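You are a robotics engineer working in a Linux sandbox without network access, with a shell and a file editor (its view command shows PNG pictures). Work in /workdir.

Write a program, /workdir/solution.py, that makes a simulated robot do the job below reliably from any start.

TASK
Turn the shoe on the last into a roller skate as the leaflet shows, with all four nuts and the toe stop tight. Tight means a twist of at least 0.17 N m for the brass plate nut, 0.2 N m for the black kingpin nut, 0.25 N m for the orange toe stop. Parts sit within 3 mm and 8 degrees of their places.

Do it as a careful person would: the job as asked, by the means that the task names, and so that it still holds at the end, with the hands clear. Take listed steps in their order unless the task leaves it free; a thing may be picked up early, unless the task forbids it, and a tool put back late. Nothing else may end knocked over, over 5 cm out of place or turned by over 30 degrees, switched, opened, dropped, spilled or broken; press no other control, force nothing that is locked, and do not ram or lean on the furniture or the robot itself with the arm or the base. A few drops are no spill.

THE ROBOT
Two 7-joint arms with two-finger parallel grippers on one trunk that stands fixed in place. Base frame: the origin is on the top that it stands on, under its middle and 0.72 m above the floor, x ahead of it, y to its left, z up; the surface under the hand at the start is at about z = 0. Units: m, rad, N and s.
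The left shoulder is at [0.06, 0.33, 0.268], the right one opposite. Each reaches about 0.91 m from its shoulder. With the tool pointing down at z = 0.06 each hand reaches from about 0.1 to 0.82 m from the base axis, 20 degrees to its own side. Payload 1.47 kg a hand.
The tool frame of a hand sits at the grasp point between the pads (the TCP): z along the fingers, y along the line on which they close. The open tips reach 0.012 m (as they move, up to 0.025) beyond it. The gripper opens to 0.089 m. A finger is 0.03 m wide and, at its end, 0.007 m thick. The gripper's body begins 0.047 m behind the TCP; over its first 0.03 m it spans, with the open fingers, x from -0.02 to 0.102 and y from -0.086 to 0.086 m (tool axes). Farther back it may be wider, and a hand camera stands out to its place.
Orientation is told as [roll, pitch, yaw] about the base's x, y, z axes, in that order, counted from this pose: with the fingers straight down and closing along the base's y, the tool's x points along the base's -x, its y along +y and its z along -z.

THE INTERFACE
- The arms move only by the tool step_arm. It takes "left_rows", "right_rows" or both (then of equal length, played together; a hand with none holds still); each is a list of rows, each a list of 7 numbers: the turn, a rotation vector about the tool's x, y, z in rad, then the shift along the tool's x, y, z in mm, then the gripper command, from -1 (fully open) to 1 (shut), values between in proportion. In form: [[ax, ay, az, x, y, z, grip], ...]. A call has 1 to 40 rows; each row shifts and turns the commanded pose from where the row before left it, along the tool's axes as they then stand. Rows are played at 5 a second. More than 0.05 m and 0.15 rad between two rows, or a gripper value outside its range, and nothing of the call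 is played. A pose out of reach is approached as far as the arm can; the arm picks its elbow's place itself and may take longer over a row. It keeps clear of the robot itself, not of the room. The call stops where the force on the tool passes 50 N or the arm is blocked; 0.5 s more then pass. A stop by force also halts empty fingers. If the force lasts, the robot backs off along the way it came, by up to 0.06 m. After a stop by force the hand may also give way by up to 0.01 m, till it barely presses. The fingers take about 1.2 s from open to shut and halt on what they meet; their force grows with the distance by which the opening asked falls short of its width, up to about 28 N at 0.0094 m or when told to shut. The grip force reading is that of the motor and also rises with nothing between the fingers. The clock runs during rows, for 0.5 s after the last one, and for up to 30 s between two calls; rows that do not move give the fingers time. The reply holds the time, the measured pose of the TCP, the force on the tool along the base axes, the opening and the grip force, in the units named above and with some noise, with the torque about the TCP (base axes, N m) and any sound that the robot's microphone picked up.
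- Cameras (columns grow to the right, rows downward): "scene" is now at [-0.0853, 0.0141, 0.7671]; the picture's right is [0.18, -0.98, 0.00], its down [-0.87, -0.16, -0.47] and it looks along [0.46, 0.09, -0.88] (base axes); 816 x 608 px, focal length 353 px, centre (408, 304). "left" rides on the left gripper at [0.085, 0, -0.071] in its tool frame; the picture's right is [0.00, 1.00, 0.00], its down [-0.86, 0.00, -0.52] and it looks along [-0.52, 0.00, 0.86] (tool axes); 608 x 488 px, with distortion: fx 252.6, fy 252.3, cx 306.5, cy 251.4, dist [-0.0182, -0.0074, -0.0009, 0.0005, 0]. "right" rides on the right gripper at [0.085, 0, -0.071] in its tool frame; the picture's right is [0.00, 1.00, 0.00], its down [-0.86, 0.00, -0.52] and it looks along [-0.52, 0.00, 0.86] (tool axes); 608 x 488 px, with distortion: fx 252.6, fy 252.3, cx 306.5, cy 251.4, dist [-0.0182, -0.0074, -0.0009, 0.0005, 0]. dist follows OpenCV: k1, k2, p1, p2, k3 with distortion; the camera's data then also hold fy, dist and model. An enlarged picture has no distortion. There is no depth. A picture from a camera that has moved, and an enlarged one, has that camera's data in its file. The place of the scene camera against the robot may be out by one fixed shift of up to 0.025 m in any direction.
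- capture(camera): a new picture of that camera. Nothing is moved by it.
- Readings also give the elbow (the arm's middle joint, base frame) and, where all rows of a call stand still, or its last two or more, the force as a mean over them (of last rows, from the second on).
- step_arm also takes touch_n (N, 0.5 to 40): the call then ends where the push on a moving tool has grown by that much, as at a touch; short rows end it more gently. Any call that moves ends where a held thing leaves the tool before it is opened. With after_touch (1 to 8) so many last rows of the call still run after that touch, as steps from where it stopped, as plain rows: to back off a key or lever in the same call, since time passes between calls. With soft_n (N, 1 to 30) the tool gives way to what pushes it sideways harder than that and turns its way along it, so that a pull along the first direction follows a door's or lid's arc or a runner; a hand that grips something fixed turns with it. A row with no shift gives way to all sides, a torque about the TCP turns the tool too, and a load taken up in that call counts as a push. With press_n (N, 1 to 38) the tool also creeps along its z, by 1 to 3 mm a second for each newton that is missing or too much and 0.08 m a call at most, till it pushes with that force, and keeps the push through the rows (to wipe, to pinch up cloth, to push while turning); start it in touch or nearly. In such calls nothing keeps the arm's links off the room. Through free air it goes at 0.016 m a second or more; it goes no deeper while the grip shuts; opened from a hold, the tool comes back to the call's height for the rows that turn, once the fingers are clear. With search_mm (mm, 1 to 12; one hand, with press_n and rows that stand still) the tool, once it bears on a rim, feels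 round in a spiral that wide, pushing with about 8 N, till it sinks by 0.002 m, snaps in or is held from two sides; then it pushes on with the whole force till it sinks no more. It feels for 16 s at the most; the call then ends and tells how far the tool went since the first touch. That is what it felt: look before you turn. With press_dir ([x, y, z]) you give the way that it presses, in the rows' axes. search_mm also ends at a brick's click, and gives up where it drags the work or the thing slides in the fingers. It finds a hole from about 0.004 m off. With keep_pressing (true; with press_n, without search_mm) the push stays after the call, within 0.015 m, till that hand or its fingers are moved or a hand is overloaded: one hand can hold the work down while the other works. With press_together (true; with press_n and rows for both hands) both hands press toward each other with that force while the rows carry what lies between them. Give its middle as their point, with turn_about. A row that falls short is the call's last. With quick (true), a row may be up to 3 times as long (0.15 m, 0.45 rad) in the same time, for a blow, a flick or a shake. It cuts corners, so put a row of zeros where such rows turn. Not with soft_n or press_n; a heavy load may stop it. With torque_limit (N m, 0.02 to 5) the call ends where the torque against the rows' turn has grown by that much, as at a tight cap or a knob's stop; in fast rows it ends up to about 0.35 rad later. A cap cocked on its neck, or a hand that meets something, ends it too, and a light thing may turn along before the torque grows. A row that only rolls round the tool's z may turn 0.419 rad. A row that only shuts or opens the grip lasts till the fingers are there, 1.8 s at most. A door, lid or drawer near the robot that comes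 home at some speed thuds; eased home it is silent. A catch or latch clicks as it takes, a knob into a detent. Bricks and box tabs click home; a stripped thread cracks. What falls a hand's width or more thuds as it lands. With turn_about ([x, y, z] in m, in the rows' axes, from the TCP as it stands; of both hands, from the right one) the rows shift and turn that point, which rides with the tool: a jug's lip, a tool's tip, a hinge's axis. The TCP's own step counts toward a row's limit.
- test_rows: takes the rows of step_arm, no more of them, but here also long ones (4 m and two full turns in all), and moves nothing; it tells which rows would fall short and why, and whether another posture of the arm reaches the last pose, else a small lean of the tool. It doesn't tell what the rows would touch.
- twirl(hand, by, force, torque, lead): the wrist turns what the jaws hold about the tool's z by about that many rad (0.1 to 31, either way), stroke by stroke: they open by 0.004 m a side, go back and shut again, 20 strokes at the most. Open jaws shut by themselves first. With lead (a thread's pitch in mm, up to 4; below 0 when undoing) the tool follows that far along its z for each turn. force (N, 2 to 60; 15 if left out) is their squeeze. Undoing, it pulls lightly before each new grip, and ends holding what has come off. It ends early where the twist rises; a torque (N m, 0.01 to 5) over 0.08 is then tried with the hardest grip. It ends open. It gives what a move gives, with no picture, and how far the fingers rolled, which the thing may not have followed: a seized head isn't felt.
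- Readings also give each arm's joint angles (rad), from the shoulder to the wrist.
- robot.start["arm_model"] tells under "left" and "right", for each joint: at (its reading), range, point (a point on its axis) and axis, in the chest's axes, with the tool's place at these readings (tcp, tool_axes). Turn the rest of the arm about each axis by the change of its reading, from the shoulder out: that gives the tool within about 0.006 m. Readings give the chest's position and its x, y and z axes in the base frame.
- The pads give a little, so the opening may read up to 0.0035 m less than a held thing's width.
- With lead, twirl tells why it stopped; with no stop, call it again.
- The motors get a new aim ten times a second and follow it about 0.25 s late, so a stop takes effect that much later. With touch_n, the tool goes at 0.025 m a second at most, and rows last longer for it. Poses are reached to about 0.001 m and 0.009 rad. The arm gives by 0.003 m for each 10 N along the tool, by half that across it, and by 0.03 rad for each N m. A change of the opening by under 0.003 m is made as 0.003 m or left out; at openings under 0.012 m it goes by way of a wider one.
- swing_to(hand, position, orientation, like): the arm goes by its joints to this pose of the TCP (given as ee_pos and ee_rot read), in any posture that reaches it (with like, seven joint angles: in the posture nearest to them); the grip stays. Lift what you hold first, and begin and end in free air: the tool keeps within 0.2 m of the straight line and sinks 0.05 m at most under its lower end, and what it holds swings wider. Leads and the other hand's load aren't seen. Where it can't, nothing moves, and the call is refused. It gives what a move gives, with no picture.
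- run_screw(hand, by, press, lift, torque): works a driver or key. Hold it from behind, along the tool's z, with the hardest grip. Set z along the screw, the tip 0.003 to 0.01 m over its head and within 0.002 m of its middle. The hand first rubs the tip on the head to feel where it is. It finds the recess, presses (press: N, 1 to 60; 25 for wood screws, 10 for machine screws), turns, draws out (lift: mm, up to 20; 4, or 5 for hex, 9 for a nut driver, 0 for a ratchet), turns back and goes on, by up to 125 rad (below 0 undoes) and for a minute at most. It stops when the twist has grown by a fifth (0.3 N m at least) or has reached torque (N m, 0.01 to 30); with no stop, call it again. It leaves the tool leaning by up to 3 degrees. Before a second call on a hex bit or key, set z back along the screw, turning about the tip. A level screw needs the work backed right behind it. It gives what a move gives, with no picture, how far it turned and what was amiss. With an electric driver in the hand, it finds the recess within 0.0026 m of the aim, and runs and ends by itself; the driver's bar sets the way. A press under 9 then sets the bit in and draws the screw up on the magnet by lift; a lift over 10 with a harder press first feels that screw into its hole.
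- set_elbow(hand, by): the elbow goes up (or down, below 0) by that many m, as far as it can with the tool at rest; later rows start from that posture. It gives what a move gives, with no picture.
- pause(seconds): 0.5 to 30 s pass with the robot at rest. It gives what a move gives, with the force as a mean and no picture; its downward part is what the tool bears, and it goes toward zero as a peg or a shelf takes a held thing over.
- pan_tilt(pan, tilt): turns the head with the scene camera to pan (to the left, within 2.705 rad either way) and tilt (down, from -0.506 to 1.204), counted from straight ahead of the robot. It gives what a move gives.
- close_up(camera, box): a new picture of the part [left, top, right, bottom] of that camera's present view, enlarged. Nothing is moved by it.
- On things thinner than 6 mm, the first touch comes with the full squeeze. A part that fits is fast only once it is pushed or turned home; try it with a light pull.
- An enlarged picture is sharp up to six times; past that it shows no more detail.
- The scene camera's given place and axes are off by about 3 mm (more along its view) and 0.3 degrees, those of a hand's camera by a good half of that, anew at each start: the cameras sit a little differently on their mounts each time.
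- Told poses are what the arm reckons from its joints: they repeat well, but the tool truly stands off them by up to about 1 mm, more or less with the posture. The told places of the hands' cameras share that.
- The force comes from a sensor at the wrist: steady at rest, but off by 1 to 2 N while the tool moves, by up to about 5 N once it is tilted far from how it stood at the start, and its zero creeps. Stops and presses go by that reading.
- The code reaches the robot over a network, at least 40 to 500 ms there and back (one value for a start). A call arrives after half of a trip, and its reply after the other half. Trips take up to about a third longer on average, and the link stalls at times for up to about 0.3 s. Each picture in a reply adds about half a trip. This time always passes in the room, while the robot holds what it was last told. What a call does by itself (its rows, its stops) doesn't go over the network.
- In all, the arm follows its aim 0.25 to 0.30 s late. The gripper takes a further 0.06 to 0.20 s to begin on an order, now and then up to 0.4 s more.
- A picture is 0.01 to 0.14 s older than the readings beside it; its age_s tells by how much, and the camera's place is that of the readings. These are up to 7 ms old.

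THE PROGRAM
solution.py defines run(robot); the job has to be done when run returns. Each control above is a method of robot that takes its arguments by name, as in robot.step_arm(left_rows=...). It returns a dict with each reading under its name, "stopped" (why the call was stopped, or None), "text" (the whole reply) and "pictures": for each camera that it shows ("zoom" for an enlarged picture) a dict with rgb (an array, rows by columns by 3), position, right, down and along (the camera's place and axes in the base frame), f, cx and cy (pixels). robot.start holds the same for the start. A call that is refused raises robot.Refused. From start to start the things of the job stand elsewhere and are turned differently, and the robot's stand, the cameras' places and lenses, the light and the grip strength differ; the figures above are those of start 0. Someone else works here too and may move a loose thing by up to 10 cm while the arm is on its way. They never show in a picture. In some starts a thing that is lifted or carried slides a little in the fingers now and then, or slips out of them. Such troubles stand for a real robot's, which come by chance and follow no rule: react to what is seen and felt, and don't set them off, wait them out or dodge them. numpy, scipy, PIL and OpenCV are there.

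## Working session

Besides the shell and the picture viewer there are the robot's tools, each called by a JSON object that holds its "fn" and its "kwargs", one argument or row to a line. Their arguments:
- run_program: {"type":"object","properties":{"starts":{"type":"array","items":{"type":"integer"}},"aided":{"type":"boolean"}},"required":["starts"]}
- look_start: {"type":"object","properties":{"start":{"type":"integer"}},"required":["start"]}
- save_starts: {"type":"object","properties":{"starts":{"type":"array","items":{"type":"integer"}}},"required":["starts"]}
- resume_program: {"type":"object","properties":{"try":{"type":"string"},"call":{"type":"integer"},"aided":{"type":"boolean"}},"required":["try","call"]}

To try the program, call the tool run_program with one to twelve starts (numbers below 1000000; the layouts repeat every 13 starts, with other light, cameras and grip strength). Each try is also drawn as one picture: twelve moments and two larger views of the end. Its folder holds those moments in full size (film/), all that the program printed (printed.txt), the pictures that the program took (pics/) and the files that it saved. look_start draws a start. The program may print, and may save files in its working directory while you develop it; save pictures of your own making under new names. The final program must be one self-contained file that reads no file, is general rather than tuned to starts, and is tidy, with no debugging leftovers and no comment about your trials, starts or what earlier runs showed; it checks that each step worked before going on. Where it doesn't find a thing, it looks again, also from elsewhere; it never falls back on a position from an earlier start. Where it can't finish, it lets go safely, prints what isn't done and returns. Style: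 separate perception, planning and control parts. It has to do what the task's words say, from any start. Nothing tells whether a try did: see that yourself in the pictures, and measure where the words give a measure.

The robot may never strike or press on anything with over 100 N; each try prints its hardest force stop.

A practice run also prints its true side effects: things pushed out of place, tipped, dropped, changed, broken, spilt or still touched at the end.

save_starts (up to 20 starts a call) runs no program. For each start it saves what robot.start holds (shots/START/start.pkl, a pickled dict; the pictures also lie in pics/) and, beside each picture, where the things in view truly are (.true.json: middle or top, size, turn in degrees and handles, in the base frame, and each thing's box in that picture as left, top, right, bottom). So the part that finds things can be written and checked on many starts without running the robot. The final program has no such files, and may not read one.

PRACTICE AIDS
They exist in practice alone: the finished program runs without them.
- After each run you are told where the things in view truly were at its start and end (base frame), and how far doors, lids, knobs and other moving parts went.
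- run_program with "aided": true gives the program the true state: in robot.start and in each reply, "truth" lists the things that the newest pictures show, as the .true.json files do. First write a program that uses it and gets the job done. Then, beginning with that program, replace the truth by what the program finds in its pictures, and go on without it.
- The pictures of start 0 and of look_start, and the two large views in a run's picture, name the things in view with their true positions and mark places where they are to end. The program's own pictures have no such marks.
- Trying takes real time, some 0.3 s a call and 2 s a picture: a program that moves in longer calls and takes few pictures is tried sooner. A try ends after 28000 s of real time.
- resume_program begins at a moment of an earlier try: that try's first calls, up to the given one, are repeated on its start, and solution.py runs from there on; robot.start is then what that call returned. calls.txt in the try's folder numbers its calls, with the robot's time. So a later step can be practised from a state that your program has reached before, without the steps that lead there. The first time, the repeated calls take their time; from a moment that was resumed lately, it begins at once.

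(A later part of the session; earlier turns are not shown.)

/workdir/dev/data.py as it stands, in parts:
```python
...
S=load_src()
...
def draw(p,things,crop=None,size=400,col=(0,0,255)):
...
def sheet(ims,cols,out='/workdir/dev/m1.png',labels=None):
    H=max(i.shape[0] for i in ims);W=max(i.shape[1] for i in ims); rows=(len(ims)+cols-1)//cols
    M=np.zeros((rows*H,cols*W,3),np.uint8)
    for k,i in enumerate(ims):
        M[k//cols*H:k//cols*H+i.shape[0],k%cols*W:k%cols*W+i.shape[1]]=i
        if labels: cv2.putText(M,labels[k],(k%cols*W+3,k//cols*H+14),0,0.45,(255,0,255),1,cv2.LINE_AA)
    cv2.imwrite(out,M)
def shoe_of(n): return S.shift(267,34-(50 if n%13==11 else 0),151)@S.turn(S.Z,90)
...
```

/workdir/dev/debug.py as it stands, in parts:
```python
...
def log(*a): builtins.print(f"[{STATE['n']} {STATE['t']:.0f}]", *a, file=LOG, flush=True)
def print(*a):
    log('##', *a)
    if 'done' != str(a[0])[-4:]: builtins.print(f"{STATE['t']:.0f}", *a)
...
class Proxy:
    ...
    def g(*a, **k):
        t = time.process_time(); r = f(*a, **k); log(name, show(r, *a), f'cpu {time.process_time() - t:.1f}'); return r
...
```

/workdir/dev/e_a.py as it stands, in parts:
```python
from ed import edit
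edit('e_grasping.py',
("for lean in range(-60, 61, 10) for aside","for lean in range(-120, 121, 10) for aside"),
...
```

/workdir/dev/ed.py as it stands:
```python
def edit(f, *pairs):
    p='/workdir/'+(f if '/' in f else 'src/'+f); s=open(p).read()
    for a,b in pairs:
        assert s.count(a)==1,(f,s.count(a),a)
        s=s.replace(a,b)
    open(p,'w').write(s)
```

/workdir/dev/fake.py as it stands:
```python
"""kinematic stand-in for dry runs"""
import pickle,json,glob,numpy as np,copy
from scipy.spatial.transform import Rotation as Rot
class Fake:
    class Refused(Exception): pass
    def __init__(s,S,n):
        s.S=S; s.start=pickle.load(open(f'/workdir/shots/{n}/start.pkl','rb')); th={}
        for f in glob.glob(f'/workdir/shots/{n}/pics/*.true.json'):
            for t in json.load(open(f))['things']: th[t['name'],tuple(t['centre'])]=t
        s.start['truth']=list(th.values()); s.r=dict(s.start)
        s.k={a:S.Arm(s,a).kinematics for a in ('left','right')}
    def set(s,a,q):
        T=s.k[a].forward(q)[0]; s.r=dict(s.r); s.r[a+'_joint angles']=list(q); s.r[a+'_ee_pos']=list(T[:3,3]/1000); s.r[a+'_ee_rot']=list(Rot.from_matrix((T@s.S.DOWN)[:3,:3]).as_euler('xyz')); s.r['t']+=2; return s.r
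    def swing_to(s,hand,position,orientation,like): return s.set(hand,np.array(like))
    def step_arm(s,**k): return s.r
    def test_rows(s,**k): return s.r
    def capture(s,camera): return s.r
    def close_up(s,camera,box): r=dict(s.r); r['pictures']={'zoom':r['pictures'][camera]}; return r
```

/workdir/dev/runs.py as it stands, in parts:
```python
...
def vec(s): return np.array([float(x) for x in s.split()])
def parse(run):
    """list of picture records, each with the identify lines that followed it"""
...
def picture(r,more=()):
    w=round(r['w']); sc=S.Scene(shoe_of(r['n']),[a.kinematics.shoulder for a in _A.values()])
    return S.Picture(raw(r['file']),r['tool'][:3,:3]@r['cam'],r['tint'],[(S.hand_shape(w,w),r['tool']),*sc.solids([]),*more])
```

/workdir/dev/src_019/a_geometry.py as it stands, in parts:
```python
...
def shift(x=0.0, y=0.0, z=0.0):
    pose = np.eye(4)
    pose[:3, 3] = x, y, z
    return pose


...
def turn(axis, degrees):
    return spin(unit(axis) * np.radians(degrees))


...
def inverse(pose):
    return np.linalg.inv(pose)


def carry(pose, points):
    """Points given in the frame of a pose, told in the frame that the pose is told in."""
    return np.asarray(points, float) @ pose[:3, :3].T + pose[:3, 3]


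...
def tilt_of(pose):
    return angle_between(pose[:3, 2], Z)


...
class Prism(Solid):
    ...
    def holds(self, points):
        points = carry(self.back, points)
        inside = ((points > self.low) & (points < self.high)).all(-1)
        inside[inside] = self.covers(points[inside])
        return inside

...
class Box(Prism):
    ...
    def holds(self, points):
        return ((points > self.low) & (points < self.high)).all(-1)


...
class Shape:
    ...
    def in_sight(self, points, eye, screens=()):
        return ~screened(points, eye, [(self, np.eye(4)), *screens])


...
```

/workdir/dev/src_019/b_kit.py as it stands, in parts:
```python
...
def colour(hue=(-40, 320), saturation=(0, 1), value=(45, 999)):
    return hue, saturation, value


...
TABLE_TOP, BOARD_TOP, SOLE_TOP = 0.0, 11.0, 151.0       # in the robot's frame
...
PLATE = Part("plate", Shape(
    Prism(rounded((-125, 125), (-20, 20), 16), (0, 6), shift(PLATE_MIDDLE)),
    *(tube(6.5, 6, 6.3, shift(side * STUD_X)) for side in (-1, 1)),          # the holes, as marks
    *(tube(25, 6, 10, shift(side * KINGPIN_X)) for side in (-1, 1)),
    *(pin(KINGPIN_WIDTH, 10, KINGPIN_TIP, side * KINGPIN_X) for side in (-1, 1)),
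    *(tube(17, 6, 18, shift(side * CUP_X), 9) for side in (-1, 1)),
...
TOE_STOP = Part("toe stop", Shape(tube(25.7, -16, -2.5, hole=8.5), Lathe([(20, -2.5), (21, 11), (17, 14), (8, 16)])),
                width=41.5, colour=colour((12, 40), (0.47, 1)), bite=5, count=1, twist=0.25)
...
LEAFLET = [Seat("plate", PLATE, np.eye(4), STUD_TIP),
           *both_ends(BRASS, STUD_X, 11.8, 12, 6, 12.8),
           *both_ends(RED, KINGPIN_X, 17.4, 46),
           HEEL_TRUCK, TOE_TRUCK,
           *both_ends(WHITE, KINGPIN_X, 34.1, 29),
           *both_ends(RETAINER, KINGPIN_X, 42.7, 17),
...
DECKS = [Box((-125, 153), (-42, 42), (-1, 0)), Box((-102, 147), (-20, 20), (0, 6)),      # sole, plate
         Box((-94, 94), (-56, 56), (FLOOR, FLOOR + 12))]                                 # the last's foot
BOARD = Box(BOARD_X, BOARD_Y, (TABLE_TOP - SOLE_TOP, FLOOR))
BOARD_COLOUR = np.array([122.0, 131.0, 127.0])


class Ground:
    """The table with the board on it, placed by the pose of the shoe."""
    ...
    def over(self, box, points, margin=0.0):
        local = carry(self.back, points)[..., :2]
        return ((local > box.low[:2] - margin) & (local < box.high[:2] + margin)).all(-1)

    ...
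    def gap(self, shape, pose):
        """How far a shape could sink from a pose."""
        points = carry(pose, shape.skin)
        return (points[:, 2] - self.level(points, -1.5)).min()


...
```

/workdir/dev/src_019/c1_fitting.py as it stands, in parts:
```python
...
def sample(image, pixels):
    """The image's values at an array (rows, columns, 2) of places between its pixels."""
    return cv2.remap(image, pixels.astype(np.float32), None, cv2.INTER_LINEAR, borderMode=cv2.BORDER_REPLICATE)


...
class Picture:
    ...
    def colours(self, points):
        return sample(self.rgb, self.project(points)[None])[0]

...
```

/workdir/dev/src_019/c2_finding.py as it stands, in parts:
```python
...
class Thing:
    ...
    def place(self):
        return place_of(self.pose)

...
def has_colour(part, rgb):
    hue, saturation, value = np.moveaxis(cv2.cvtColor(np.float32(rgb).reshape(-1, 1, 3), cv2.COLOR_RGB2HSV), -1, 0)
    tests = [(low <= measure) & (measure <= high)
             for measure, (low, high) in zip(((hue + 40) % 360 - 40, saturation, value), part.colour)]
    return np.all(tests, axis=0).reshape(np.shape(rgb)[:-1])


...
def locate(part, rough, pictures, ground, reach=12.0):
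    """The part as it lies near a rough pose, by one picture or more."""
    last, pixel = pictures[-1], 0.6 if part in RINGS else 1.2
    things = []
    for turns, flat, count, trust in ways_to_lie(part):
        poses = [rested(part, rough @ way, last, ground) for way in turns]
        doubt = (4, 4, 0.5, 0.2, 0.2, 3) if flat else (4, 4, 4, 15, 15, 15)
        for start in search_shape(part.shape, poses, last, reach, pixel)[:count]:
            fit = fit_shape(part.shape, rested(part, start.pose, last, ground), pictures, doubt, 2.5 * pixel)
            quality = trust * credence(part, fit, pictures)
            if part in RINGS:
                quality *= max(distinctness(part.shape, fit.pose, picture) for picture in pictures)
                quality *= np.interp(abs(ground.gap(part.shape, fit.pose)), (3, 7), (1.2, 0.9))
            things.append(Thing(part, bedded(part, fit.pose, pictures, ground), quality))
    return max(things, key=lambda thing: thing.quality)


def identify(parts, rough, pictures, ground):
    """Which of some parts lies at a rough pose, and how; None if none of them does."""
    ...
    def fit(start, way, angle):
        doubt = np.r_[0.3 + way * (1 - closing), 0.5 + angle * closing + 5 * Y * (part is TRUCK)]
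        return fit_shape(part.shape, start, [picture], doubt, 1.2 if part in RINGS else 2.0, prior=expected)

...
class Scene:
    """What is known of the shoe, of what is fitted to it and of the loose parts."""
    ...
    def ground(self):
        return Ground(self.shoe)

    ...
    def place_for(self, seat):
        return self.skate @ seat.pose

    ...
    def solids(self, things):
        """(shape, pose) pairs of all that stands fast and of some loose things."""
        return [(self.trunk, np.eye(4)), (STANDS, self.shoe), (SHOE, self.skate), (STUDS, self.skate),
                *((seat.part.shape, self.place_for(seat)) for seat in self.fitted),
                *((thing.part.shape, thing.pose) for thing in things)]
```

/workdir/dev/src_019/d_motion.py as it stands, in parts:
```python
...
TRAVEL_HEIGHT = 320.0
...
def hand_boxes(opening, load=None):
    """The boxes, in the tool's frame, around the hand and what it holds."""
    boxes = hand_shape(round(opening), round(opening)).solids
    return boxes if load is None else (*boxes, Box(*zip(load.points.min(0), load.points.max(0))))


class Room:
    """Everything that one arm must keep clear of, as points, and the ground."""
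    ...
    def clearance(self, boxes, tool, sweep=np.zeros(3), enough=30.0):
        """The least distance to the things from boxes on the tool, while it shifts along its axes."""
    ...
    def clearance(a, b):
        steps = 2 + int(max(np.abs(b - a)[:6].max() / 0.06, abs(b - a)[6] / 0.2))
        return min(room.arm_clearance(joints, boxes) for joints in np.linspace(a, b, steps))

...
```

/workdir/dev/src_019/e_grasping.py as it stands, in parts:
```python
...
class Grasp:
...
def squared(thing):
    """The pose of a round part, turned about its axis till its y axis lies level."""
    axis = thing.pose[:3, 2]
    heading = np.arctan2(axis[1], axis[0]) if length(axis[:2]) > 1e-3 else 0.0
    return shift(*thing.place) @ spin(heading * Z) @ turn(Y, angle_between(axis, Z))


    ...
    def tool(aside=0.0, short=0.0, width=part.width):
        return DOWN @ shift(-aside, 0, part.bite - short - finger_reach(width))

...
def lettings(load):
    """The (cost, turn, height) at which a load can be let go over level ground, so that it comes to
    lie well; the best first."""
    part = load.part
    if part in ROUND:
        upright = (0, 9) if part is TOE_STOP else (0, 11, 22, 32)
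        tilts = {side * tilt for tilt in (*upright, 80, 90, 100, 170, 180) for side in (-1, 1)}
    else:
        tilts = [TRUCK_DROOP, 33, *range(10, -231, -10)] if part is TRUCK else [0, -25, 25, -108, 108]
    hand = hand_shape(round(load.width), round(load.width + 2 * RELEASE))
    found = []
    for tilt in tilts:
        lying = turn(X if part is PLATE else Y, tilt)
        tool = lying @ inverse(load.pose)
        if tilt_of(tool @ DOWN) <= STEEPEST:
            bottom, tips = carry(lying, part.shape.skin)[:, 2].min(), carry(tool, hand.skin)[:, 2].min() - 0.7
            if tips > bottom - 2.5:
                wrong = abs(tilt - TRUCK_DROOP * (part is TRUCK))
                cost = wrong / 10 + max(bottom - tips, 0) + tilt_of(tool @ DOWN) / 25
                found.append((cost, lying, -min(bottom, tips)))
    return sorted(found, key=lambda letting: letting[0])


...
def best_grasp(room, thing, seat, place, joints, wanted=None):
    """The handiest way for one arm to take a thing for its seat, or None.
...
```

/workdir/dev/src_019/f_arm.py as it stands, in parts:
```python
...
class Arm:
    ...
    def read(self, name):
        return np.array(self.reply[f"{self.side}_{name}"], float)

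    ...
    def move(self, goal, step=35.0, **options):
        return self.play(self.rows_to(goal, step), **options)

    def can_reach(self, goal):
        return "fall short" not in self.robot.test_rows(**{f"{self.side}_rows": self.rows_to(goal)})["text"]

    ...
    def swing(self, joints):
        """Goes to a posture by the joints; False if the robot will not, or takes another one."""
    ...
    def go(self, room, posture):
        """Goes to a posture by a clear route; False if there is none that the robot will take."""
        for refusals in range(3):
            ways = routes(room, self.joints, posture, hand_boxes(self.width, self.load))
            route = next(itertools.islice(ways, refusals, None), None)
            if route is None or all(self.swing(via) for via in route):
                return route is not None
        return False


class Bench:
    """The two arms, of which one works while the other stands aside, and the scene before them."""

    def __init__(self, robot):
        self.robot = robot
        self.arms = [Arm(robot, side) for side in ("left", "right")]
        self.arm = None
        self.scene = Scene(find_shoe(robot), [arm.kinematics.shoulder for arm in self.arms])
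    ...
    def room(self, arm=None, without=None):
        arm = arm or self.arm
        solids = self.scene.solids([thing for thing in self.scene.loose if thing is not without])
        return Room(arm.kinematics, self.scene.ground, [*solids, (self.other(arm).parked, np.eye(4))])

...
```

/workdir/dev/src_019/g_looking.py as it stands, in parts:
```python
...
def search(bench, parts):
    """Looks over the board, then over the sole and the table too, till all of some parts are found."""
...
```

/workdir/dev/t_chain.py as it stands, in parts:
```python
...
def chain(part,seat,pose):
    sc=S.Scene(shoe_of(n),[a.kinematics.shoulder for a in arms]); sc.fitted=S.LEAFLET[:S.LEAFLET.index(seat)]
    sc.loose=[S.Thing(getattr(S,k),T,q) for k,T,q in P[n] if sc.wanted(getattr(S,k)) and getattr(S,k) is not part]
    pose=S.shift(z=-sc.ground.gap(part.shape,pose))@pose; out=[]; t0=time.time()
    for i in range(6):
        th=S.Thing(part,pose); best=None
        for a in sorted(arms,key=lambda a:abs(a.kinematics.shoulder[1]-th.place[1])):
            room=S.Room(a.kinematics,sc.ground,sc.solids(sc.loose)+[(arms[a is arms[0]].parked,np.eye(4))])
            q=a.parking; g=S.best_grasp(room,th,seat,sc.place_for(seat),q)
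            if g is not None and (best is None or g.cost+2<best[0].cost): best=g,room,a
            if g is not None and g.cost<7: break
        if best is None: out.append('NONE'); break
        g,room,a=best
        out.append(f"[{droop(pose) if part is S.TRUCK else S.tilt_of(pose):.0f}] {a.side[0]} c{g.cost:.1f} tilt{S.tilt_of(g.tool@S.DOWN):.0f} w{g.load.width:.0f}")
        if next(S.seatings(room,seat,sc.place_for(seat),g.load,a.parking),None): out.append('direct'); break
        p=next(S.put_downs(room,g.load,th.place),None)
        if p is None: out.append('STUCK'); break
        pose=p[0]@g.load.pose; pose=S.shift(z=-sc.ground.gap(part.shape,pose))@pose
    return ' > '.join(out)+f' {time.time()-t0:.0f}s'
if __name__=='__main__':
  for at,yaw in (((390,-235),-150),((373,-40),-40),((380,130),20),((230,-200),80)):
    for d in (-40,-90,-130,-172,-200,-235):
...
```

```bash
cd /workdir/runs; python3 - <<'E'
import glob,re
for f in sorted(glob.glob('01[5-9]_start*/log.txt')):
    L=open(f).read().split('\n'); out=[]
    for i,l in enumerate(L):
        m=re.search(r'## .*the (brass nut|black nut|toe stop|red cushion|white cushion|green spacer|retainer) left the fingers',l)
        if m:
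            forced=[x for x in L[max(0,i-4):i] if 'FORCED' in x]
            # truth of the last identify of that part before the next grasp
            t=None
            for x in L[i+1:]:
                k=re.search(r'identify .* x2 -> '+m[1]+r' \[(.*?)\] tilt (\d+).*ERR \[(.*?)\] true tilt (\d+)',x)
                if k and max(abs(float(v)) for v in k[3].split())<8: t=(k[1].split(),k[2],k[4]); break
                k=re.search(r'find_on_pin.* q 0\.[5-9].*true tilt (\d+)',x)
                if k and m[1] in x: t=(['pin'],'',k[1]); break
            out.append(f"{m[1][:5]}{'' if forced else '*'} {'?' if t is None else t[2]+'/'+t[1]}")
    if out: print(f[:11],out)
E
grep -B12 -A3 "jaws did not get the brass" 019_start69/log.txt | cut -c1-190
```

```text
017_start43 ['brass* 0/0']
017_start44 ['toe s* 0/26']
017_start46 ['brass* 0/0', 'red c* 0/0']
017_start51 ['black* 0/0', 'black* 0/']
018_start53 ['red c ?']
018_start54 ['brass* 180/0']
018_start55 ['white 0/0']
018_start56 ['red c 0/0', 'black ?']
018_start57 ['brass 0/0', 'toe s 0/']
018_start58 ['brass 0/0', 'black* 0/0', 'black 0/0']
018_start59 ['red c 0/0', 'red c 0/0', 'toe s 0/0']
018_start61 ['brass 0/0', 'red c 0/0']
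018_start63 ['brass 0/0', 'red c 0/0']
018_start64 ['brass* 0/0', 'white 0/0', 'retai 23/23']
019_start66 ['brass 0/0', 'brass 0/0', 'red c 0/', 'red c 0/0', 'red c ?']
019_start67 ['brass* 0/0', 'brass 0/0', 'brass 0/0']
019_start69 ['brass 0/0', 'brass ?']
019_start70 ['brass 0/0', 'brass ?']
019_start71 ['brass 0/43']
019_start74 ['brass 36/36']
[252 414] best_grasp R brass nut c 41.7 at [187.  322.2  42.1] tilt 30 lean 150 held [10.   0.  23.2] op 33 cpu 7.0
[253 430]   . step_ l 1  [249.9 376.3 116.1] [ 0.  0. 40.] F [ 0.5 -0.2 -0.3] Tz 0.01 w 33.1 j7 -2.65 
[254 432]   . swing l 0  [215.9 354.5 115.6] [-0. 30. 45.] F [ 0.1  0.1 -0.5] Tz 0.0 w 33.1 j7 -2.87 
[255 432]   . close_up [254, 194, 357, 277]
[255 432] identify 6 at [184.  322.2  17. ] x2 -> brass nut [184.3 322.3  17. ] tilt 0 hd 0 q 0.80 ERR [1.3 0.3 0. ] true tilt 0 yaw 24.0 cpu 0.5
[255 432] best_grasp L brass nut c 41.0 at [186.4 324.4  42.1] tilt 30 lean 150 held [-10.    0.   23.2] op 33 cpu 4.6
[257 439]   . step_ l 2  [201.8 339.9  81.4] [ 0. 30. 45.] F [ 0.  -0.1 -0.6] Tz 0.0 w 33.1 j7 -2.87 
[258 441]   . step_ l 4 tou7 [190.9 329.3  54.6] [ 0. 30. 45.] F [-0.2  0.  -0.8] Tz 0.01 w 33.1 j7 -2.88 
[259 442]   . step_ l 5 tou4 [186.  323.9  41.7] [ 0. 30. 45.] F [ 0.   0.2 -0.3] Tz 0.02 w 33.1 j7 -2.89 
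[260 444]   . step_ l 1  [186.  323.8  41.7] [ 0. 30. 45.] F [ 0.2  0.  -0.3] Tz 0.0 w 0.0 j7 -2.89 
[261 445]   . step_ l 1  [186.  323.8  41.6] [ 0. 30. 45.] F [ 0.1  0.1 -0.3] Tz 0.01 w 32.8 j7 -2.89 
[262 447]   . step_ l 5  [216.  354.7 116. ] [ 0. 30. 45.] F [ 0.  -0.3 -0.8] Tz -0.01 w 32.8 j7 -2.87 
[262 447] ## brass nut at the heel: the jaws did not get the brass nut
[263 449]   . swing l 0  [317.4 370.6 321. ] [-0.  0. 25.] F [ 0.6 -0.3 -0.3] Tz 0.01 w 32.8 j7 -2.84 
[264 452]   . swing l 0  [269.2  56.9 260.8] [-0. -0.  0.] F [ 0.3 -0.2 -0.4] Tz 0.01 w 32.8 j7 -2.23 
[265 452]   . capture 
```

```bash
cd /workdir/runs; python3 - <<'E'
import glob,re,collections
C=collections.defaultdict(list)
for f in sorted(glob.glob('01[5-9]_start*/log.txt')):
    L=open(f).read().split('\n'); last=None
    for i,l in enumerate(L):
        m=re.search(r'best_grasp . (.*?) c \S+ at \[(.*?)\] tilt (\d+) lean (\d+) held \[(.*?)\]',l)
        if m: last=m
        if ' tou4 ' in l and last and i+3<len(L):
            nxt=' '.join(L[i+1:i+7]); h=[float(v) for v in last[5].split()]
            r='miss' if 'did not get' in nxt else 'met' if 'met something' in nxt else 'stay' if 'not come away' in nxt else 'slip' if 'left the' in nxt else 'ok'
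            if last[1] not in ('plate','truck'): C[int(last[3])//15*15,abs(round(h[0]))].append(r if r=='ok' else f"{r}:{f[9:11]}:{last[1][:5]}")
            last=None
for k in sorted(C): print(k,dict(collections.Counter(C[k])))
E
grep -A25 "jaws did not get the brass" 019_start69/log.txt | grep identify | cut -c1-170
```

```text
(0, 2) {'ok': 1}
(0, 3) {'ok': 262, 'met:38:white': 1, 'miss:44:black': 1, 'miss:45:brass': 1, 'slip:46:red c': 1, 'slip:51:black': 1, 'miss:58:brass': 1, 'miss:63:brass': 1, 'slip:64:brass': 1, 'miss:64:brass': 1, 'miss:66:brass': 1}
(0, 4) {'ok': 18}
(0, 10) {'ok': 13, 'miss:43:white': 1}
(15, 1) {'ok': 3}
(15, 3) {'ok': 58, 'slip:43:brass': 1, 'stay:44:toe s': 1, 'miss:46:white': 1, 'miss:56:brass': 1, 'slip:67:brass': 1}
(15, 4) {'ok': 2, 'met:44:toe s': 1}
(15, 10) {'ok': 12, 'slip:46:brass': 1, 'slip:58:black': 1}
(30, 3) {'ok': 17}
(30, 4) {'ok': 1}
(30, 10) {'ok': 4, 'miss:69:brass': 1}
(45, 4) {'ok': 2}
(45, 10) {'ok': 2}
(60, 3) {'ok': 1}
(60, 10) {'ok': 3, 'slip:54:brass': 1}
[277 471] identify 6 at [184.3 322.3  17. ] x1 -> None cpu 0.7
[278 471] identify 6 at [205.9 392.2  20. ] x1 -> brass nut [206.4 393.5  17. ] tilt 0 hd 0 q 0.95 ERR [ 1.4 -0.5  0. ] true tilt 0 yaw 19.0 cpu 0.3
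```

```bash
cd /workdir/dev; python3 - <<'E'
from ed import edit
edit('e_grasping.py',('''        upright = (0, 9) if part is TOE_STOP else (0, 11, 22, 32)
        tilts = {side * tilt for tilt in (*upright, 80, 90, 100, 170, 180) for side in (-1, 1)}''',
'''        tipping = (9,) if part is TOE_STOP else (11, 22, 32, 110)
        tilts = {side * tilt for tilt in (0, *tipping, 80, 90, 100, 170, 180) for side in (-1, 1)}'''))
edit('f_arm.py',('''            route = next(itertools.islice(ways, refusals, None), None)
            if route is None or all(self.swing(via) for via in route):
                return route is not None
        return False
''','''            route = next(itertools.islice(ways, refusals, None), None)
            if route is None:
                return self.climb(room) and self.go(room, posture)
            if all(self.swing(via) for via in route):
                return True
        return False

    def climb(self, room):
        """Lifts a low hand straight up by a stretch; False if it is high already or the way is not clear."""
        poses = [shift(z=z) @ self.aim for z in (20, 40, 60, 80)]
        clear = all(room.clearance(hand_boxes(self.width, self.load), pose) > 4 for pose in poses)
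        return clear and poses[-1][2, 3] < TRAVEL_HEIGHT and self.can_reach(poses[-1]) and not self.move(poses[-1], 20)
'''))
s=open('t_chain.py').read()
s=s.replace("pose=p[0]@g.load.pose; ","""pose=p[0]@g.load.pose
        if part in S.ROUND:
            t=S.tilt_of(pose); pose=S.squared(S.Thing(part,pose))@S.turn(S.Y,(0 if t<50 else 180 if t>125 else 90)-t); out[-1]+=f' lean{S.tilt_of(S.inverse(g.load.pose)@S.DOWN):.0f} let{t:.0f}@{pose[0,3]:.0f},{pose[1,3]:.0f}'
        """)
open('t_chain.py','w').write(s)
E
cat > t_flip.py <<'E'
from t_chain import *
import multiprocessing as mp
def one(a):
    k,at=a; seat=S.LEAFLET[k]; return f"{seat.name[:5]} {at} "+chain(seat.part,seat,S.shift(*at,40)@S.turn(S.X,180))
with mp.Pool(2) as p:
    for r in p.imap(one,[(k,at) for k in (1,11) for at in ((421,273),(380,-200),(230,-250))]): print(r,flush=True)
E
OMP_NUM_THREADS=1 python3 t_flip.py
```

```text
brass (421, 273) [180] l c36.6 tilt45 w21 lean135 let110@421,274 > [90] l c19.0 tilt30 w21 lean60 let32@421,274 > [0] l c0.3 tilt0 w21 > direct 17s
brass (380, -200) NONE 24s
brass (230, -250) NONE 18s
black (421, 273) [180] l c33.5 tilt60 w25 lean120 let100@421,274 > [90] l c14.1 tilt60 w25 lean30 let22@421,274 > [0] l c0.3 tilt0 w25 > direct 13s
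black (380, -200) [180] r c33.5 tilt60 w25 lean120 let100@392,-204 > [90] r c14.2 tilt60 w25 lean30 let22@421,-234 > [0] r c0.4 tilt0 w25 > direct 13s
black (230, -250) NONE 19s
```

```bash
cd /workdir/runs; grep -hE "best_grasp|## |identify .*x2" 019_start74/log.txt | cut -c1-170 | sed -n '5,22p'; grep -hE "best_grasp . brass nut None" -B3 019_start69/log.txt | grep -E "identify|best" | cut -c1-170 | head -5; cd ../dev; cat > t_sole.py <<'E'
from t_chain import *
import multiprocessing as mp
def one(a):
    k,x,y=a; seat=S.LEAFLET[k]; part=seat.part
    sc=S.Scene(shoe_of(n),[a.kinematics.shoulder for a in arms]); sc.fitted=S.LEAFLET[:k]
    pose=S.shift(x,y,175); pose=S.shift(z=-sc.ground.gap(part.shape,pose))@pose
    th=S.Thing(part,pose)
    if pose[2,3]<100 or not sc.ground.over(S.DECKS[0],pose[:3,3]): return '  . '
    if any(sh.holds(S.carry(S.inverse(T),th.points+(0,0,.5))).any() for sh,T in sc.solids([])): return '  # '
    for a in sorted(arms,key=lambda a:abs(a.kinematics.shoulder[1]-y))[:1]:
        room=S.Room(a.kinematics,sc.ground,sc.solids([])+[(arms[a is arms[0]].parked,np.eye(4))])
        g=S.best_grasp(room,th,seat,sc.place_for(seat),a.parking)
        if g is not None: return '%3.0f '%(S.tilt_of(g.tool@S.DOWN))
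    return '  - '
if __name__=='__main__':
  ys=range(-80,181,20); xs=(267,275,290,298,306)
  for k in map(int,sys.argv[1:]):
    t=time.time()
    with mp.Pool(2) as p: R=p.map(one,[(k,x,y) for x in xs for y in ys],1)
    print(S.LEAFLET[k].name,'%.0fs'%(time.time()-t)); print('    ',''.join('%4d'%y for y in ys))
    for i,x in enumerate(xs): print(x,' ',''.join(R[i*len(ys):(i+1)*len(ys)]))
E
OMP_NUM_THREADS=1 timeout 560 python3 t_sole.py 2
```

```text
[84 128] ## plate: the plate left the fingers
[85 128] ## plate: done
[93 142] best_grasp L brass nut c 3.5 at [305.9 237.7  39.4] tilt 8 lean 8 held [-4.   0.  23.2] op 33 cpu 5.7
[97 156] identify 6 at [304.  230.8  17. ] x2 -> brass nut [304.1 230.7  17. ] tilt 0 hd 0 q 0.96 ERR [ 0.1 -1.3  0. ] true tilt 0 yaw 35.0 cpu 0.5
[97 156] best_grasp L brass nut c 3.1 at [306.  237.6  39.4] tilt 8 lean 8 held [-4.   0.  23.2] op 33 cpu 2.7
[106 172] ## FORCED DROP brass nut at the heel [305.  101.1 261.2]
[108 175] ## brass nut at the heel: the brass nut left the fingers
[185 286] best_grasp L brass nut c 2.6 at [488.8 138.9  31.4] tilt 37 lean 0 held [ 3.   0.  23.2] op 33 cpu 1.5
[188 294] identify 6 at [477.4 139.9  11. ] x2 -> brass nut [477.5 140.1  10.9] tilt 36 hd -30 q 0.69 ERR [ 0.5 -0.9 -0.1] true tilt 36 yaw -169.0 cpu 0.6
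[188 294] best_grasp L brass nut c 2.2 at [488.7 138.9  31.4] tilt 36 lean 0 held [ 3.   0.  23.2] op 33 cpu 1.2
[243 405] ## brass nut at the heel: done
[253 414] ## brass nut at the toe: the brass nut is no longer where it was seen
[334 528] ## brass nut at the toe: the brass nut is no longer where it was seen
[351 553] best_grasp L brass nut c 23.4 at [237.2 -16.7 189.6] tilt 11 lean 75 held [10.   0.  21.2] op 33 cpu 4.5
[351 553] best_grasp R brass nut c 23.7 at [237.2 -16.7 189.6] tilt 11 lean 75 held [10.   0.  21.2] op 33 cpu 4.8
[354 571] identify 6 at [242.8 -16.5 166.9] x2 -> None cpu 1.9
[354 571] ## brass nut at the toe: the brass nut is no longer where it was seen
[447 704] ## brass nut at the toe: the brass nut is no longer where it was seen
[491 922] identify 6 at [237.  -16.3 161.4] x1 -> brass nut [242.5 -19.4 161.6] tilt 87 hd -180 q 0.51 ERR [-24.5 -32.4  -0.4] true tilt 0 yaw -50.0 cpu 0.9
[492 922] identify 6 at [242.5 -19.4 161.6] x1 -> brass nut [242.4 -19.7 161.6] tilt 87 hd -180 q 0.47 ERR [-24.6 -32.7  -0.4] true tilt 0 yaw -50.0 cpu 0.3
[492 922] best_grasp L brass nut None cpu 7.1
[492 922] best_grasp R brass nut None cpu 6.9
[618 1139] identify 6 at [239.4 -53.7 161.5] x1 -> brass nut [242.7 -41.7 161.4] tilt 89 hd -179 q 0.48 ERR [-24.3 -54.7  -0.6] true tilt 0 yaw -50.0 cpu 1.0
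brass nut at the toe 87s
      -80 -60 -40 -20   0  20  40  60  80 100 120 140 160 180
267     0   #   #   #   #   #   0   #   #   #   #   0   #   0 
275     0   #   #   #   #   #   0   #   #   #   #   0   #   0 
290     0   0   0   0   0   0   0   0   0   0   0   0   0   0 
298     0   0   0   0   0   0   0   0   0   0   0   0   0   0 
306     0   0   0   0   0   0   0   0   0   0   0   0   0   0 
```

```bash
cd /workdir/dev; cat > t_high.py <<'E'
from runs import *
import multiprocessing as mp
NAME={p.name:p for p in (*S.RINGS,*S.LARGE)}
def collect(run):
    out=[]
    try: recs=parse(run)
    except AssertionError: return out
    for r in recs:
        for l in r['ids']:
            m=re.match(r'identify (\d) at \[(.*?)\] x1 -> (?:None|(.*?) \[(.*?)\] tilt (\d+) hd \S+ q (\S+) ?(?:ERR \[(.*?)\])?)',l)
            if m and m[1]!='1' and vec(m[2])[2]>100:
                e=np.linalg.norm(vec(m[7])) if m[7] else 999
                out.append(dict(r,rough=vec(m[2]),name=m[3],at=vec(m[4]) if m[4] else None,tilt=m[5] and int(m[5]),q=m[6] and float(m[6]),true=e<8))
    return out
if __name__=='__main__':
    runs=sorted(d.split('/')[-1] for d in glob.glob('/workdir/runs/01[89]_start*'))
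    with mp.Pool(2) as p: D=sum(p.map(collect,runs),[])
    pickle.dump(D,open('high.pkl','wb'))
    import collections
    print(collections.Counter((d['name'],d['true'],None if d['tilt'] is None else d['tilt']//30*30) for d in D))
    for d in D:
        if d['true']: print(d['run'],d['call'],d['name'],d['at'],d['tilt'],d['q'])
E
OMP_NUM_THREADS=1 python3 t_high.py
```

```text
Counter({(None, False, None): 1524, ('brass nut', np.False_, 60): 114, ('brass nut', np.False_, 0): 31, ('brass nut', np.False_, 30): 28, ('brass nut', np.False_, 90): 14, ('black nut', np.False_, 60): 6, ('white cushion', np.False_, 60): 3, ('brass nut', np.True_, 0): 3, ('black nut', np.False_, 90): 2})
019_start67 835 brass nut [304.6  89.6 157. ] 0 0.78
019_start74 945 brass nut [305.6  99.8 157. ] 0 0.82
019_start74 961 brass nut [305.8 100.7 157. ] 0 0.73
```

```bash
cd /workdir/dev; cat > t_high2.py <<'E'
from runs import *
import multiprocessing as mp, random
D=[d for d in pickle.load(open('high.pkl','rb')) if d['name']]
NAME={p.name:p for p in S.RINGS}
def hsv(c): return cv2.cvtColor(np.float32(c).reshape(-1,1,3),cv2.COLOR_RGB2HSV)[:,0]
def one(d):
    shoe=shoe_of(d['n']); p=picture(d,[(S.PLATE.shape,shoe)] if d['done'] else []); part=NAME[d['name']]
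    th=S.locate(part,S.shift(*d['rough']),[p],S.Ground(shoe),13)
    pts=part.shape.skin; pts=S.carry(th.pose,pts[part.shape.in_sight(pts,S.carry(S.inverse(th.pose),p.eye))])
    c=hsv(p.colours(pts))
    return d,th.pose,th.quality,np.percentile(c,[25,50,75],axis=0),draw(p,[(part.shape,th.pose)],2.6,170,(255,0,0))
random.seed(1); F=[d for d in D if not d['true']]; F.sort(key=lambda d:-d['q'])
sel=[d for d in D if d['true']]+F[:8]+random.sample([d for d in F if d['tilt']<50],12)+random.sample(F,9)
with mp.Pool(2) as p: R=p.map(one,sel)
for d,T,q,c,im in R: print(d['run'][-2:],d['name'][:5],d['true'],d['at'],d['tilt'],d['q'],round(q,2),'H',c[:,0].round(),'S',(100*c[:,1]).round(),'V',c[:,2].round())
sheet([r[4] for r in R],8,labels=[f"{r[0]['run'][-2:]} {r[0]['name'][:5]} {r[0]['q']} t{r[0]['tilt']}" for r in R])
E
OMP_NUM_THREADS=1 python3 t_high2.py
```

```text
67 brass True [304.6  89.6 157. ] 0 0.78 0.78 H [35. 38. 44.] S [47. 55. 60.] V [ 98. 126. 219.]
74 brass True [305.6  99.8 157. ] 0 0.82 0.83 H [35. 47. 60.] S [36. 41. 47.] V [111. 161. 204.]
74 brass True [305.8 100.7 157. ] 0 0.73 0.78 H [35. 41. 60.] S [24. 39. 56.] V [128. 142. 204.]
67 brass False [237.3 -24.4 161.5] 88 0.79 0.78 H [37. 39. 40.] S [25. 27. 29.] V [102. 117. 141.]
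67 brass False [237.5 -24.3 161.5] 88 0.72 0.74 H [38. 39. 40.] S [25. 27. 28.] V [113. 129. 146.]
74 brass False [242.8 -16.5 166.9] 86 0.69 0.62 H [41. 42. 43.] S [22. 23. 26.] V [130. 144. 167.]
71 brass False [236.4 -11.4 161.4] 88 0.67 0.28 H [35. 36. 37.] S [25. 26. 27.] V [ 89. 107. 138.]
71 brass False [236.3  -4.4 161.4] 88 0.64 0.29 H [35. 36. 37.] S [25. 26. 27.] V [ 82. 101. 128.]
71 brass False [236.3  -4.4 161.4] 88 0.64 0.37 H [35. 37. 37.] S [26. 26. 27.] V [ 94. 108. 132.]
56 black False [238.5 135.7 163.3] 89 0.63 0.35 H [ 37. 214. 217.] S [25. 45. 61.] V [59. 74. 91.]
74 brass False [236.7 -33.7 161.4] 89 0.62 0.59 H [41. 42. 43.] S [23. 24. 25.] V [104. 124. 140.]
67 brass False [238.1 -24.1 157. ] 0 0.43 0.35 H [38. 39. 40.] S [26. 27. 28.] V [111. 125. 139.]
69 brass False [235.4 -14.4 162.2] 39 0.38 0.41 H [ 41.  43. 205.] S [25. 27. 46.] V [ 58.  94. 133.]
74 brass False [237.1  -1.1 157. ] 0 0.37 0.36 H [41. 41. 42.] S [24. 25. 26.] V [107. 122. 135.]
70 brass False [235.2  24.8 162. ] 37 0.37 0.36 H [37. 39. 40.] S [14. 25. 26.] V [142. 162. 170.]
67 brass False [225.8 127.7 162.6] 46 0.37 0.36 H [37. 39. 40.] S [24. 25. 26.] V [ 80. 117. 152.]
71 brass False [234.3  14.3 157. ] 0 0.44 0.16 H [35. 36. 37.] S [25. 26. 27.] V [122. 130. 139.]
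69 brass False [237.3 -27.7 157. ] 0 0.41 0.41 H [40. 41. 44.] S [23. 25. 27.] V [100. 120. 131.]
67 brass False [237.6   2.  157. ] 0 0.43 0.39 H [38. 39. 41.] S [25. 28. 30.] V [101. 127. 135.]
67 brass False [238.7  39.2 161.9] 37 0.38 0.36 H [37. 39. 41.] S [23. 26. 27.] V [130. 147. 163.]
74 brass False [236.9  -0.8 157. ] 0 0.37 0.38 H [41. 42. 43.] S [24. 25. 26.] V [105. 121. 134.]
70 brass False [235.5  27.5 161.9] 36 0.39 0.41 H [39. 40. 40.] S [24. 25. 27.] V [121. 151. 166.]
74 brass False [235.9 108.3 162.4] 42 0.39 0.34 H [39. 41. 42.] S [19. 21. 21.] V [144. 158. 171.]
71 brass False [238.6  17.2 161.4] 88 0.38 0.17 H [35. 36. 37.] S [25. 26. 26.] V [ 96. 115. 138.]
67 brass False [238.1 -24.1 157. ] 0 0.43 0.35 H [38. 39. 40.] S [26. 27. 28.] V [111. 125. 139.]
67 brass False [242.1 -12.1 161.6] 86 0.48 0.51 H [37. 39. 40.] S [26. 27. 28.] V [ 80.  95. 133.]
72 brass False [266.2 125.9 167.5] 87 0.55 0.49 H [ 38.  39. 174.] S [22. 26. 31.] V [ 62.  89. 113.]
74 brass False [243.4 -12.8 167.6] 88 0.41 0.5 H [40. 41. 42.] S [24. 25. 26.] V [ 90. 106. 134.]
74 brass False [236.7 -33.7 161.4] 89 0.62 0.59 H [41. 42. 43.] S [23. 24. 25.] V [104. 124. 140.]
69 brass False [239.8  -3.6 161.3] 89 0.43 0.51 H [40. 41. 43.] S [25. 26. 27.] V [101. 111. 129.]
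72 brass False [292.3  43.5 161.7] 85 0.42 0.4 H [38. 39. 40.] S [13. 17. 24.] V [106. 118. 132.]
67 brass False [225.9 127.6 162.5] 45 0.38 0.38 H [38. 39. 40.] S [24. 24. 26.] V [ 90. 125. 165.]
```

View /workdir/dev/m1.png

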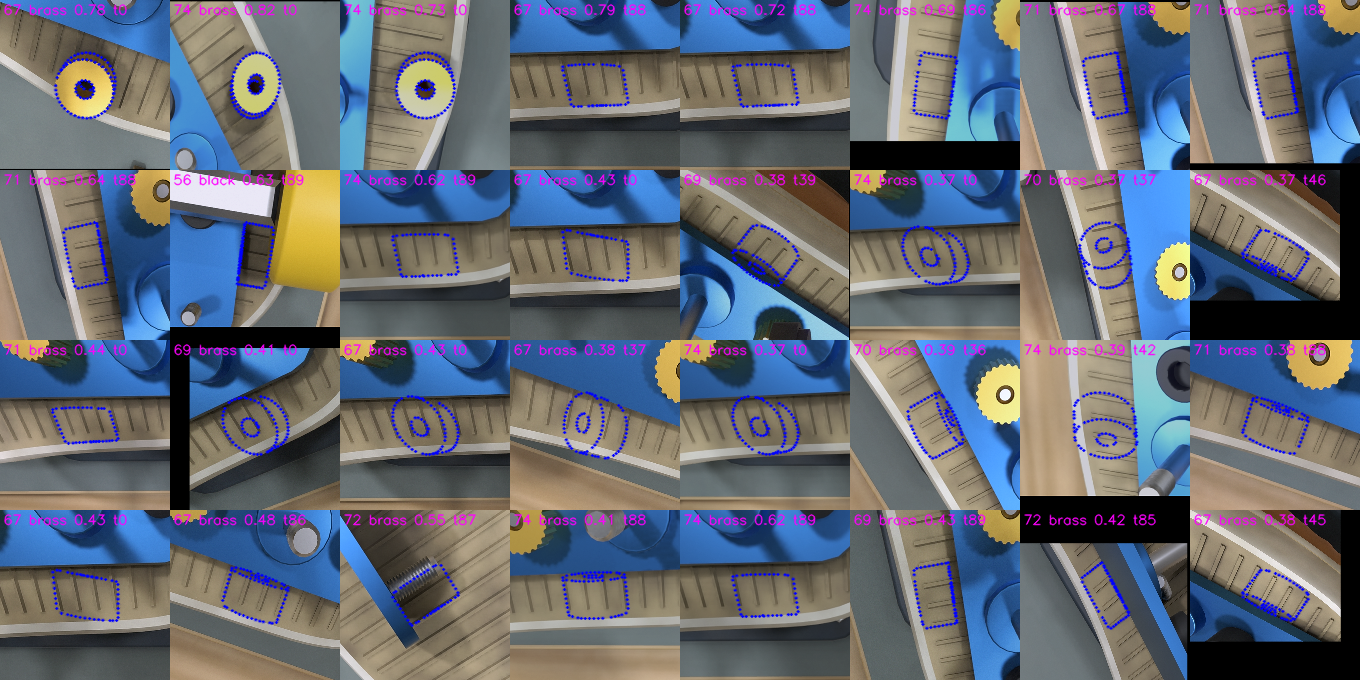

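```bash
cd /workdir/dev; python3 - <<'E'
from ed import edit
edit('b_kit.py',('''BOARD_COLOUR = np.array([122.0, 131.0, 127.0])
''','''BOARD_COLOUR = np.array([122.0, 131.0, 127.0])
TREAD_COLOUR = colour((30, 46), (0.19, 0.33), (0, 999))
'''))
edit('c2_finding.py',('''    hue, saturation, value = np.moveaxis(cv2.cvtColor(np.float32(rgb).reshape(-1, 1, 3), cv2.COLOR_RGB2HSV), -1, 0)
    tests = [(low <= measure) & (measure <= high)
             for measure, (low, high) in zip(((hue + 40) % 360 - 40, saturation, value), part.colour)]
    return np.all(tests, axis=0).reshape(np.shape(rgb)[:-1])
''','''    """Which pixels have a part's colour, and not that of the sole's tread."""
    hsv = cv2.cvtColor(np.float32(rgb).reshape(-1, 1, 3), cv2.COLOR_RGB2HSV).reshape(np.shape(rgb))
    hsv[..., 0] = (hsv[..., 0] + 40) % 360 - 40
    own, tread = (((low <= hsv) & (hsv <= high)).all(-1) for low, high in map(np.transpose, (part.colour, TREAD_COLOUR)))
    return own & ~tread
'''))
E
cat > t_high3.py <<'E'
from runs import *
import multiprocessing as mp, random
D=[d for d in pickle.load(open('high.pkl','rb')) if d['name']]
def one(d):
    shoe=shoe_of(d['n']); p=picture(d,[(S.PLATE.shape,shoe)] if d['done'] else [])
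    th=S.identify(S.RINGS,S.shift(*d['rough']),[p],S.Ground(shoe))
    return None if th is None else (d['run'][-2:],d['true'],th.part.name,th.place.round().tolist(),round(S.tilt_of(th.pose)),round(th.quality,2))
with mp.Pool(2) as p: R=p.map(one,D)
print(len(R),*[r for r in R if r],sep='\n')
E
OMP_NUM_THREADS=1 python3 t_high3.py; cat t_reg.py
```

```text
201
('54', np.False_, 'brass nut', [293.0, -82.0, 161.0], 89, np.float64(0.45))
('54', np.False_, 'white cushion', [234.0, 4.0, 162.0], 86, np.float64(0.5))
('60', np.False_, 'brass nut', [252.0, -90.0, 162.0], 79, np.float64(0.42))
('60', np.False_, 'brass nut', [268.0, -91.0, 162.0], 80, np.float64(0.46))
('60', np.False_, 'brass nut', [252.0, -90.0, 162.0], 78, np.float64(0.52))
('60', np.False_, 'brass nut', [308.0, -86.0, 161.0], 87, np.float64(0.46))
('60', np.False_, 'brass nut', [267.0, -91.0, 162.0], 81, np.float64(0.45))
('60', np.False_, 'brass nut', [308.0, -86.0, 161.0], 87, np.float64(0.46))
('60', np.False_, 'brass nut', [267.0, -91.0, 162.0], 81, np.float64(0.37))
('67', np.True_, 'brass nut', [304.0, 90.0, 157.0], 0, np.float64(0.75))
('69', np.False_, 'white cushion', [237.0, -17.0, 162.0], 89, np.float64(0.45))
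('69', np.False_, 'white cushion', [237.0, -17.0, 162.0], 90, np.float64(0.47))
('69', np.False_, 'white cushion', [237.0, -17.0, 162.0], 90, np.float64(0.44))
('71', np.False_, 'white cushion', [232.0, -28.0, 163.0], 80, np.float64(0.37))
('74', np.True_, 'brass nut', [306.0, 100.0, 157.0], 0, np.float64(0.82))
('74', np.True_, 'brass nut', [306.0, 101.0, 157.0], 0, np.float64(0.68))
from runs import *
import collections, multiprocessing as mp
def droop(T): return np.degrees(np.arctan2(-T[2,0],T[2,2]))
def one(n):
    g=S.Ground(shoe_of(n)); out=[]
    for t,w,zs in groups(n):
        part=getattr(S,NAMES[t['name']]); c=np.array(t['centre'])*1000
        rough=S.shift(*c)@S.shift(3,-2,0)@S.turn(S.Z,0 if part in S.ROUND else t['yaw']+3)@S.shift(-22.5*(part is S.PLATE))
        for pics in ([zs[0]],[zs[-1]],zs):
            th=S.identify(S.RINGS if part in S.RINGS else [part],rough,[pic(e) for e in pics],g)
            if th is None or th.part is not part: out.append((part.name,0,99,99,n,t['tilt'])); continue
            cc=S.carry(th.pose,(22.5,0,28.5) if part is S.PLATE else (5,0,0) if part is S.TRUCK else (0,0,0))
            ti=S.tilt_of(th.pose)
            out.append((part.name,th.quality,S.length((cc-c)[:2]),abs(ti-t['tilt']),n,t['tilt']))
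    return out
with mp.Pool(2) as p: R=sum(p.map(one,STARTS),[])
D=collections.defaultdict(list)
for r in R: D[r[0]].append(r[1:])
for k,v in D.items():
    v=np.array(v); print(k,len(v),'q',np.percentile(v[:,0],[0,5,50]).round(2).tolist(),'xy',np.percentile(v[:,1],[50,95,100]).round(1),'tilt',np.percentile(v[:,2],[50,95,100]).round(0),[tuple(x.round(1).tolist()) for x in v if x[2]>10 or x[1]>4][:8])
```

```bash
cd /workdir/dev; python3 - <<'E'
from ed import edit
edit('c2_finding.py',('''                quality *= np.interp(abs(ground.gap(part.shape, fit.pose)), (3, 7), (1.2, 0.9))
''','''                quality *= np.interp(abs(ground.gap(part.shape, fit.pose)), (3, 7), (1.2, 0.9))
                if fit.pose[2, 3] > SOLE_TOP and abs(fit.pose[2, 2]) < 0.5:         # it would roll off
                    quality *= 0.6
'''))
E
cd ../runs; grep -E "##|best_grasp|identify .* -> (brass|red)|find_in_hand|lower" 019_start71/log.txt | awk -F'[][ ]' '$3>=170 && $3<=470' | cut -c1-175 | sed 's/ cpu.*//; s/identify . at//' | head -50
```

```text
[101 176] best_grasp R plate c 0.3 at [431.8  29.2  42.3] tilt 2 lean 0 held [-14.    0.   24.6] op 52
[104 186] best_grasp R plate c 0.1 at [431.9  29.   42.3] tilt 2 lean 0 held [-14.    0.   24.6] op 52
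[114 204] find_in_hand plate was [-14.2   0.   24.5] now [-14.1  -0.   24.7] change [ 0.1  0.  -0.3] [-0.2  0.1  0. ] q 0.70 ERR [-0.1 -0.9 -0.2] true tilt 0 yaw 90.0
[116 211] lower plate off [-0.2 -0.   0. ]
[119 213] ## plate: done
[128 231]  [427.5 390.2  17. ] x1 -> brass nut [427.4 390.5  17. ] tilt 0 hd 0 q 0.94 ERR [-0.6 -0.5  0. ] true tilt 0 yaw 164.0
[128 231] best_grasp L brass nut c 0.0 at [425.3 392.6  38.2] tilt 0 lean 0 held [ 3.   0.  21.2] op 33
[131 237]  [427.4 390.5  17. ] x2 -> brass nut [427.5 390.5  17. ] tilt 0 hd 0 q 0.96 ERR [-0.5 -0.5  0. ] true tilt 0 yaw 164.0
[131 237] best_grasp L brass nut c 0.0 at [425.3 392.6  38.2] tilt 0 lean 0 held [ 3.   0.  21.2] op 33
[141 253] find_in_hand brass nut was [ 2.6  0.  21.5] now [ 2.5  0.  21.7] change [ 0.1  0.  -0.2] [-0. -0. -0.] q 0.48 ERR [-0.4  0.6  0.5] true tilt 0 yaw 165.0
[143 259] lower brass nut at the heel off [ 0.6  0.2 -0.1]
[183 348] ## brass nut at the heel: done
[190 359]  [344.1 159.2  20. ] x1 -> red cushion [343.1 155.5  17. ] tilt 0 hd 0 q 0.87 ERR [-0.9  0.5  0. ] true tilt 0 yaw 179.0
[191 359]  [383.6 290.6  18.5] x1 -> brass nut [383.2 291.5  17. ] tilt 0 hd 0 q 0.90 ERR [-0.8 -0.5  0. ] true tilt 0 yaw -60.0
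[191 359] best_grasp L brass nut c 0.0 at [386.1 292.3  38.2] tilt 0 lean 0 held [ 3.   0.  21.2] op 33
[194 365]  [383.2 291.5  17. ] x2 -> brass nut [383.3 291.4  17. ] tilt 0 hd 0 q 0.91 ERR [-0.7 -0.6  0. ] true tilt 0 yaw -60.0
[194 365] best_grasp L brass nut c 0.0 at [386.2 292.2  38.2] tilt 0 lean 0 held [ 3.   0.  21.2] op 33
[204 383] ## FORCED DROP brass nut at the toe [349.  155.9 264.3]
[206 386] ## brass nut at the toe: the brass nut left the fingers
[223 412]  [346.1 165.2  20. ] x1 -> brass nut [346.3 166.1  17. ] tilt 0 hd 0 q 0.84 ERR [ -3.7   8.1 -12. ] true tilt 0 yaw -29.0
[250 468]  [384.7 421.2  17. ] x1 -> red cushion [383.9 421.3  17. ] tilt 0 hd 0 q 0.92 ERR [-1.1 -0.7  0. ] true tilt 0 yaw -156.0
```

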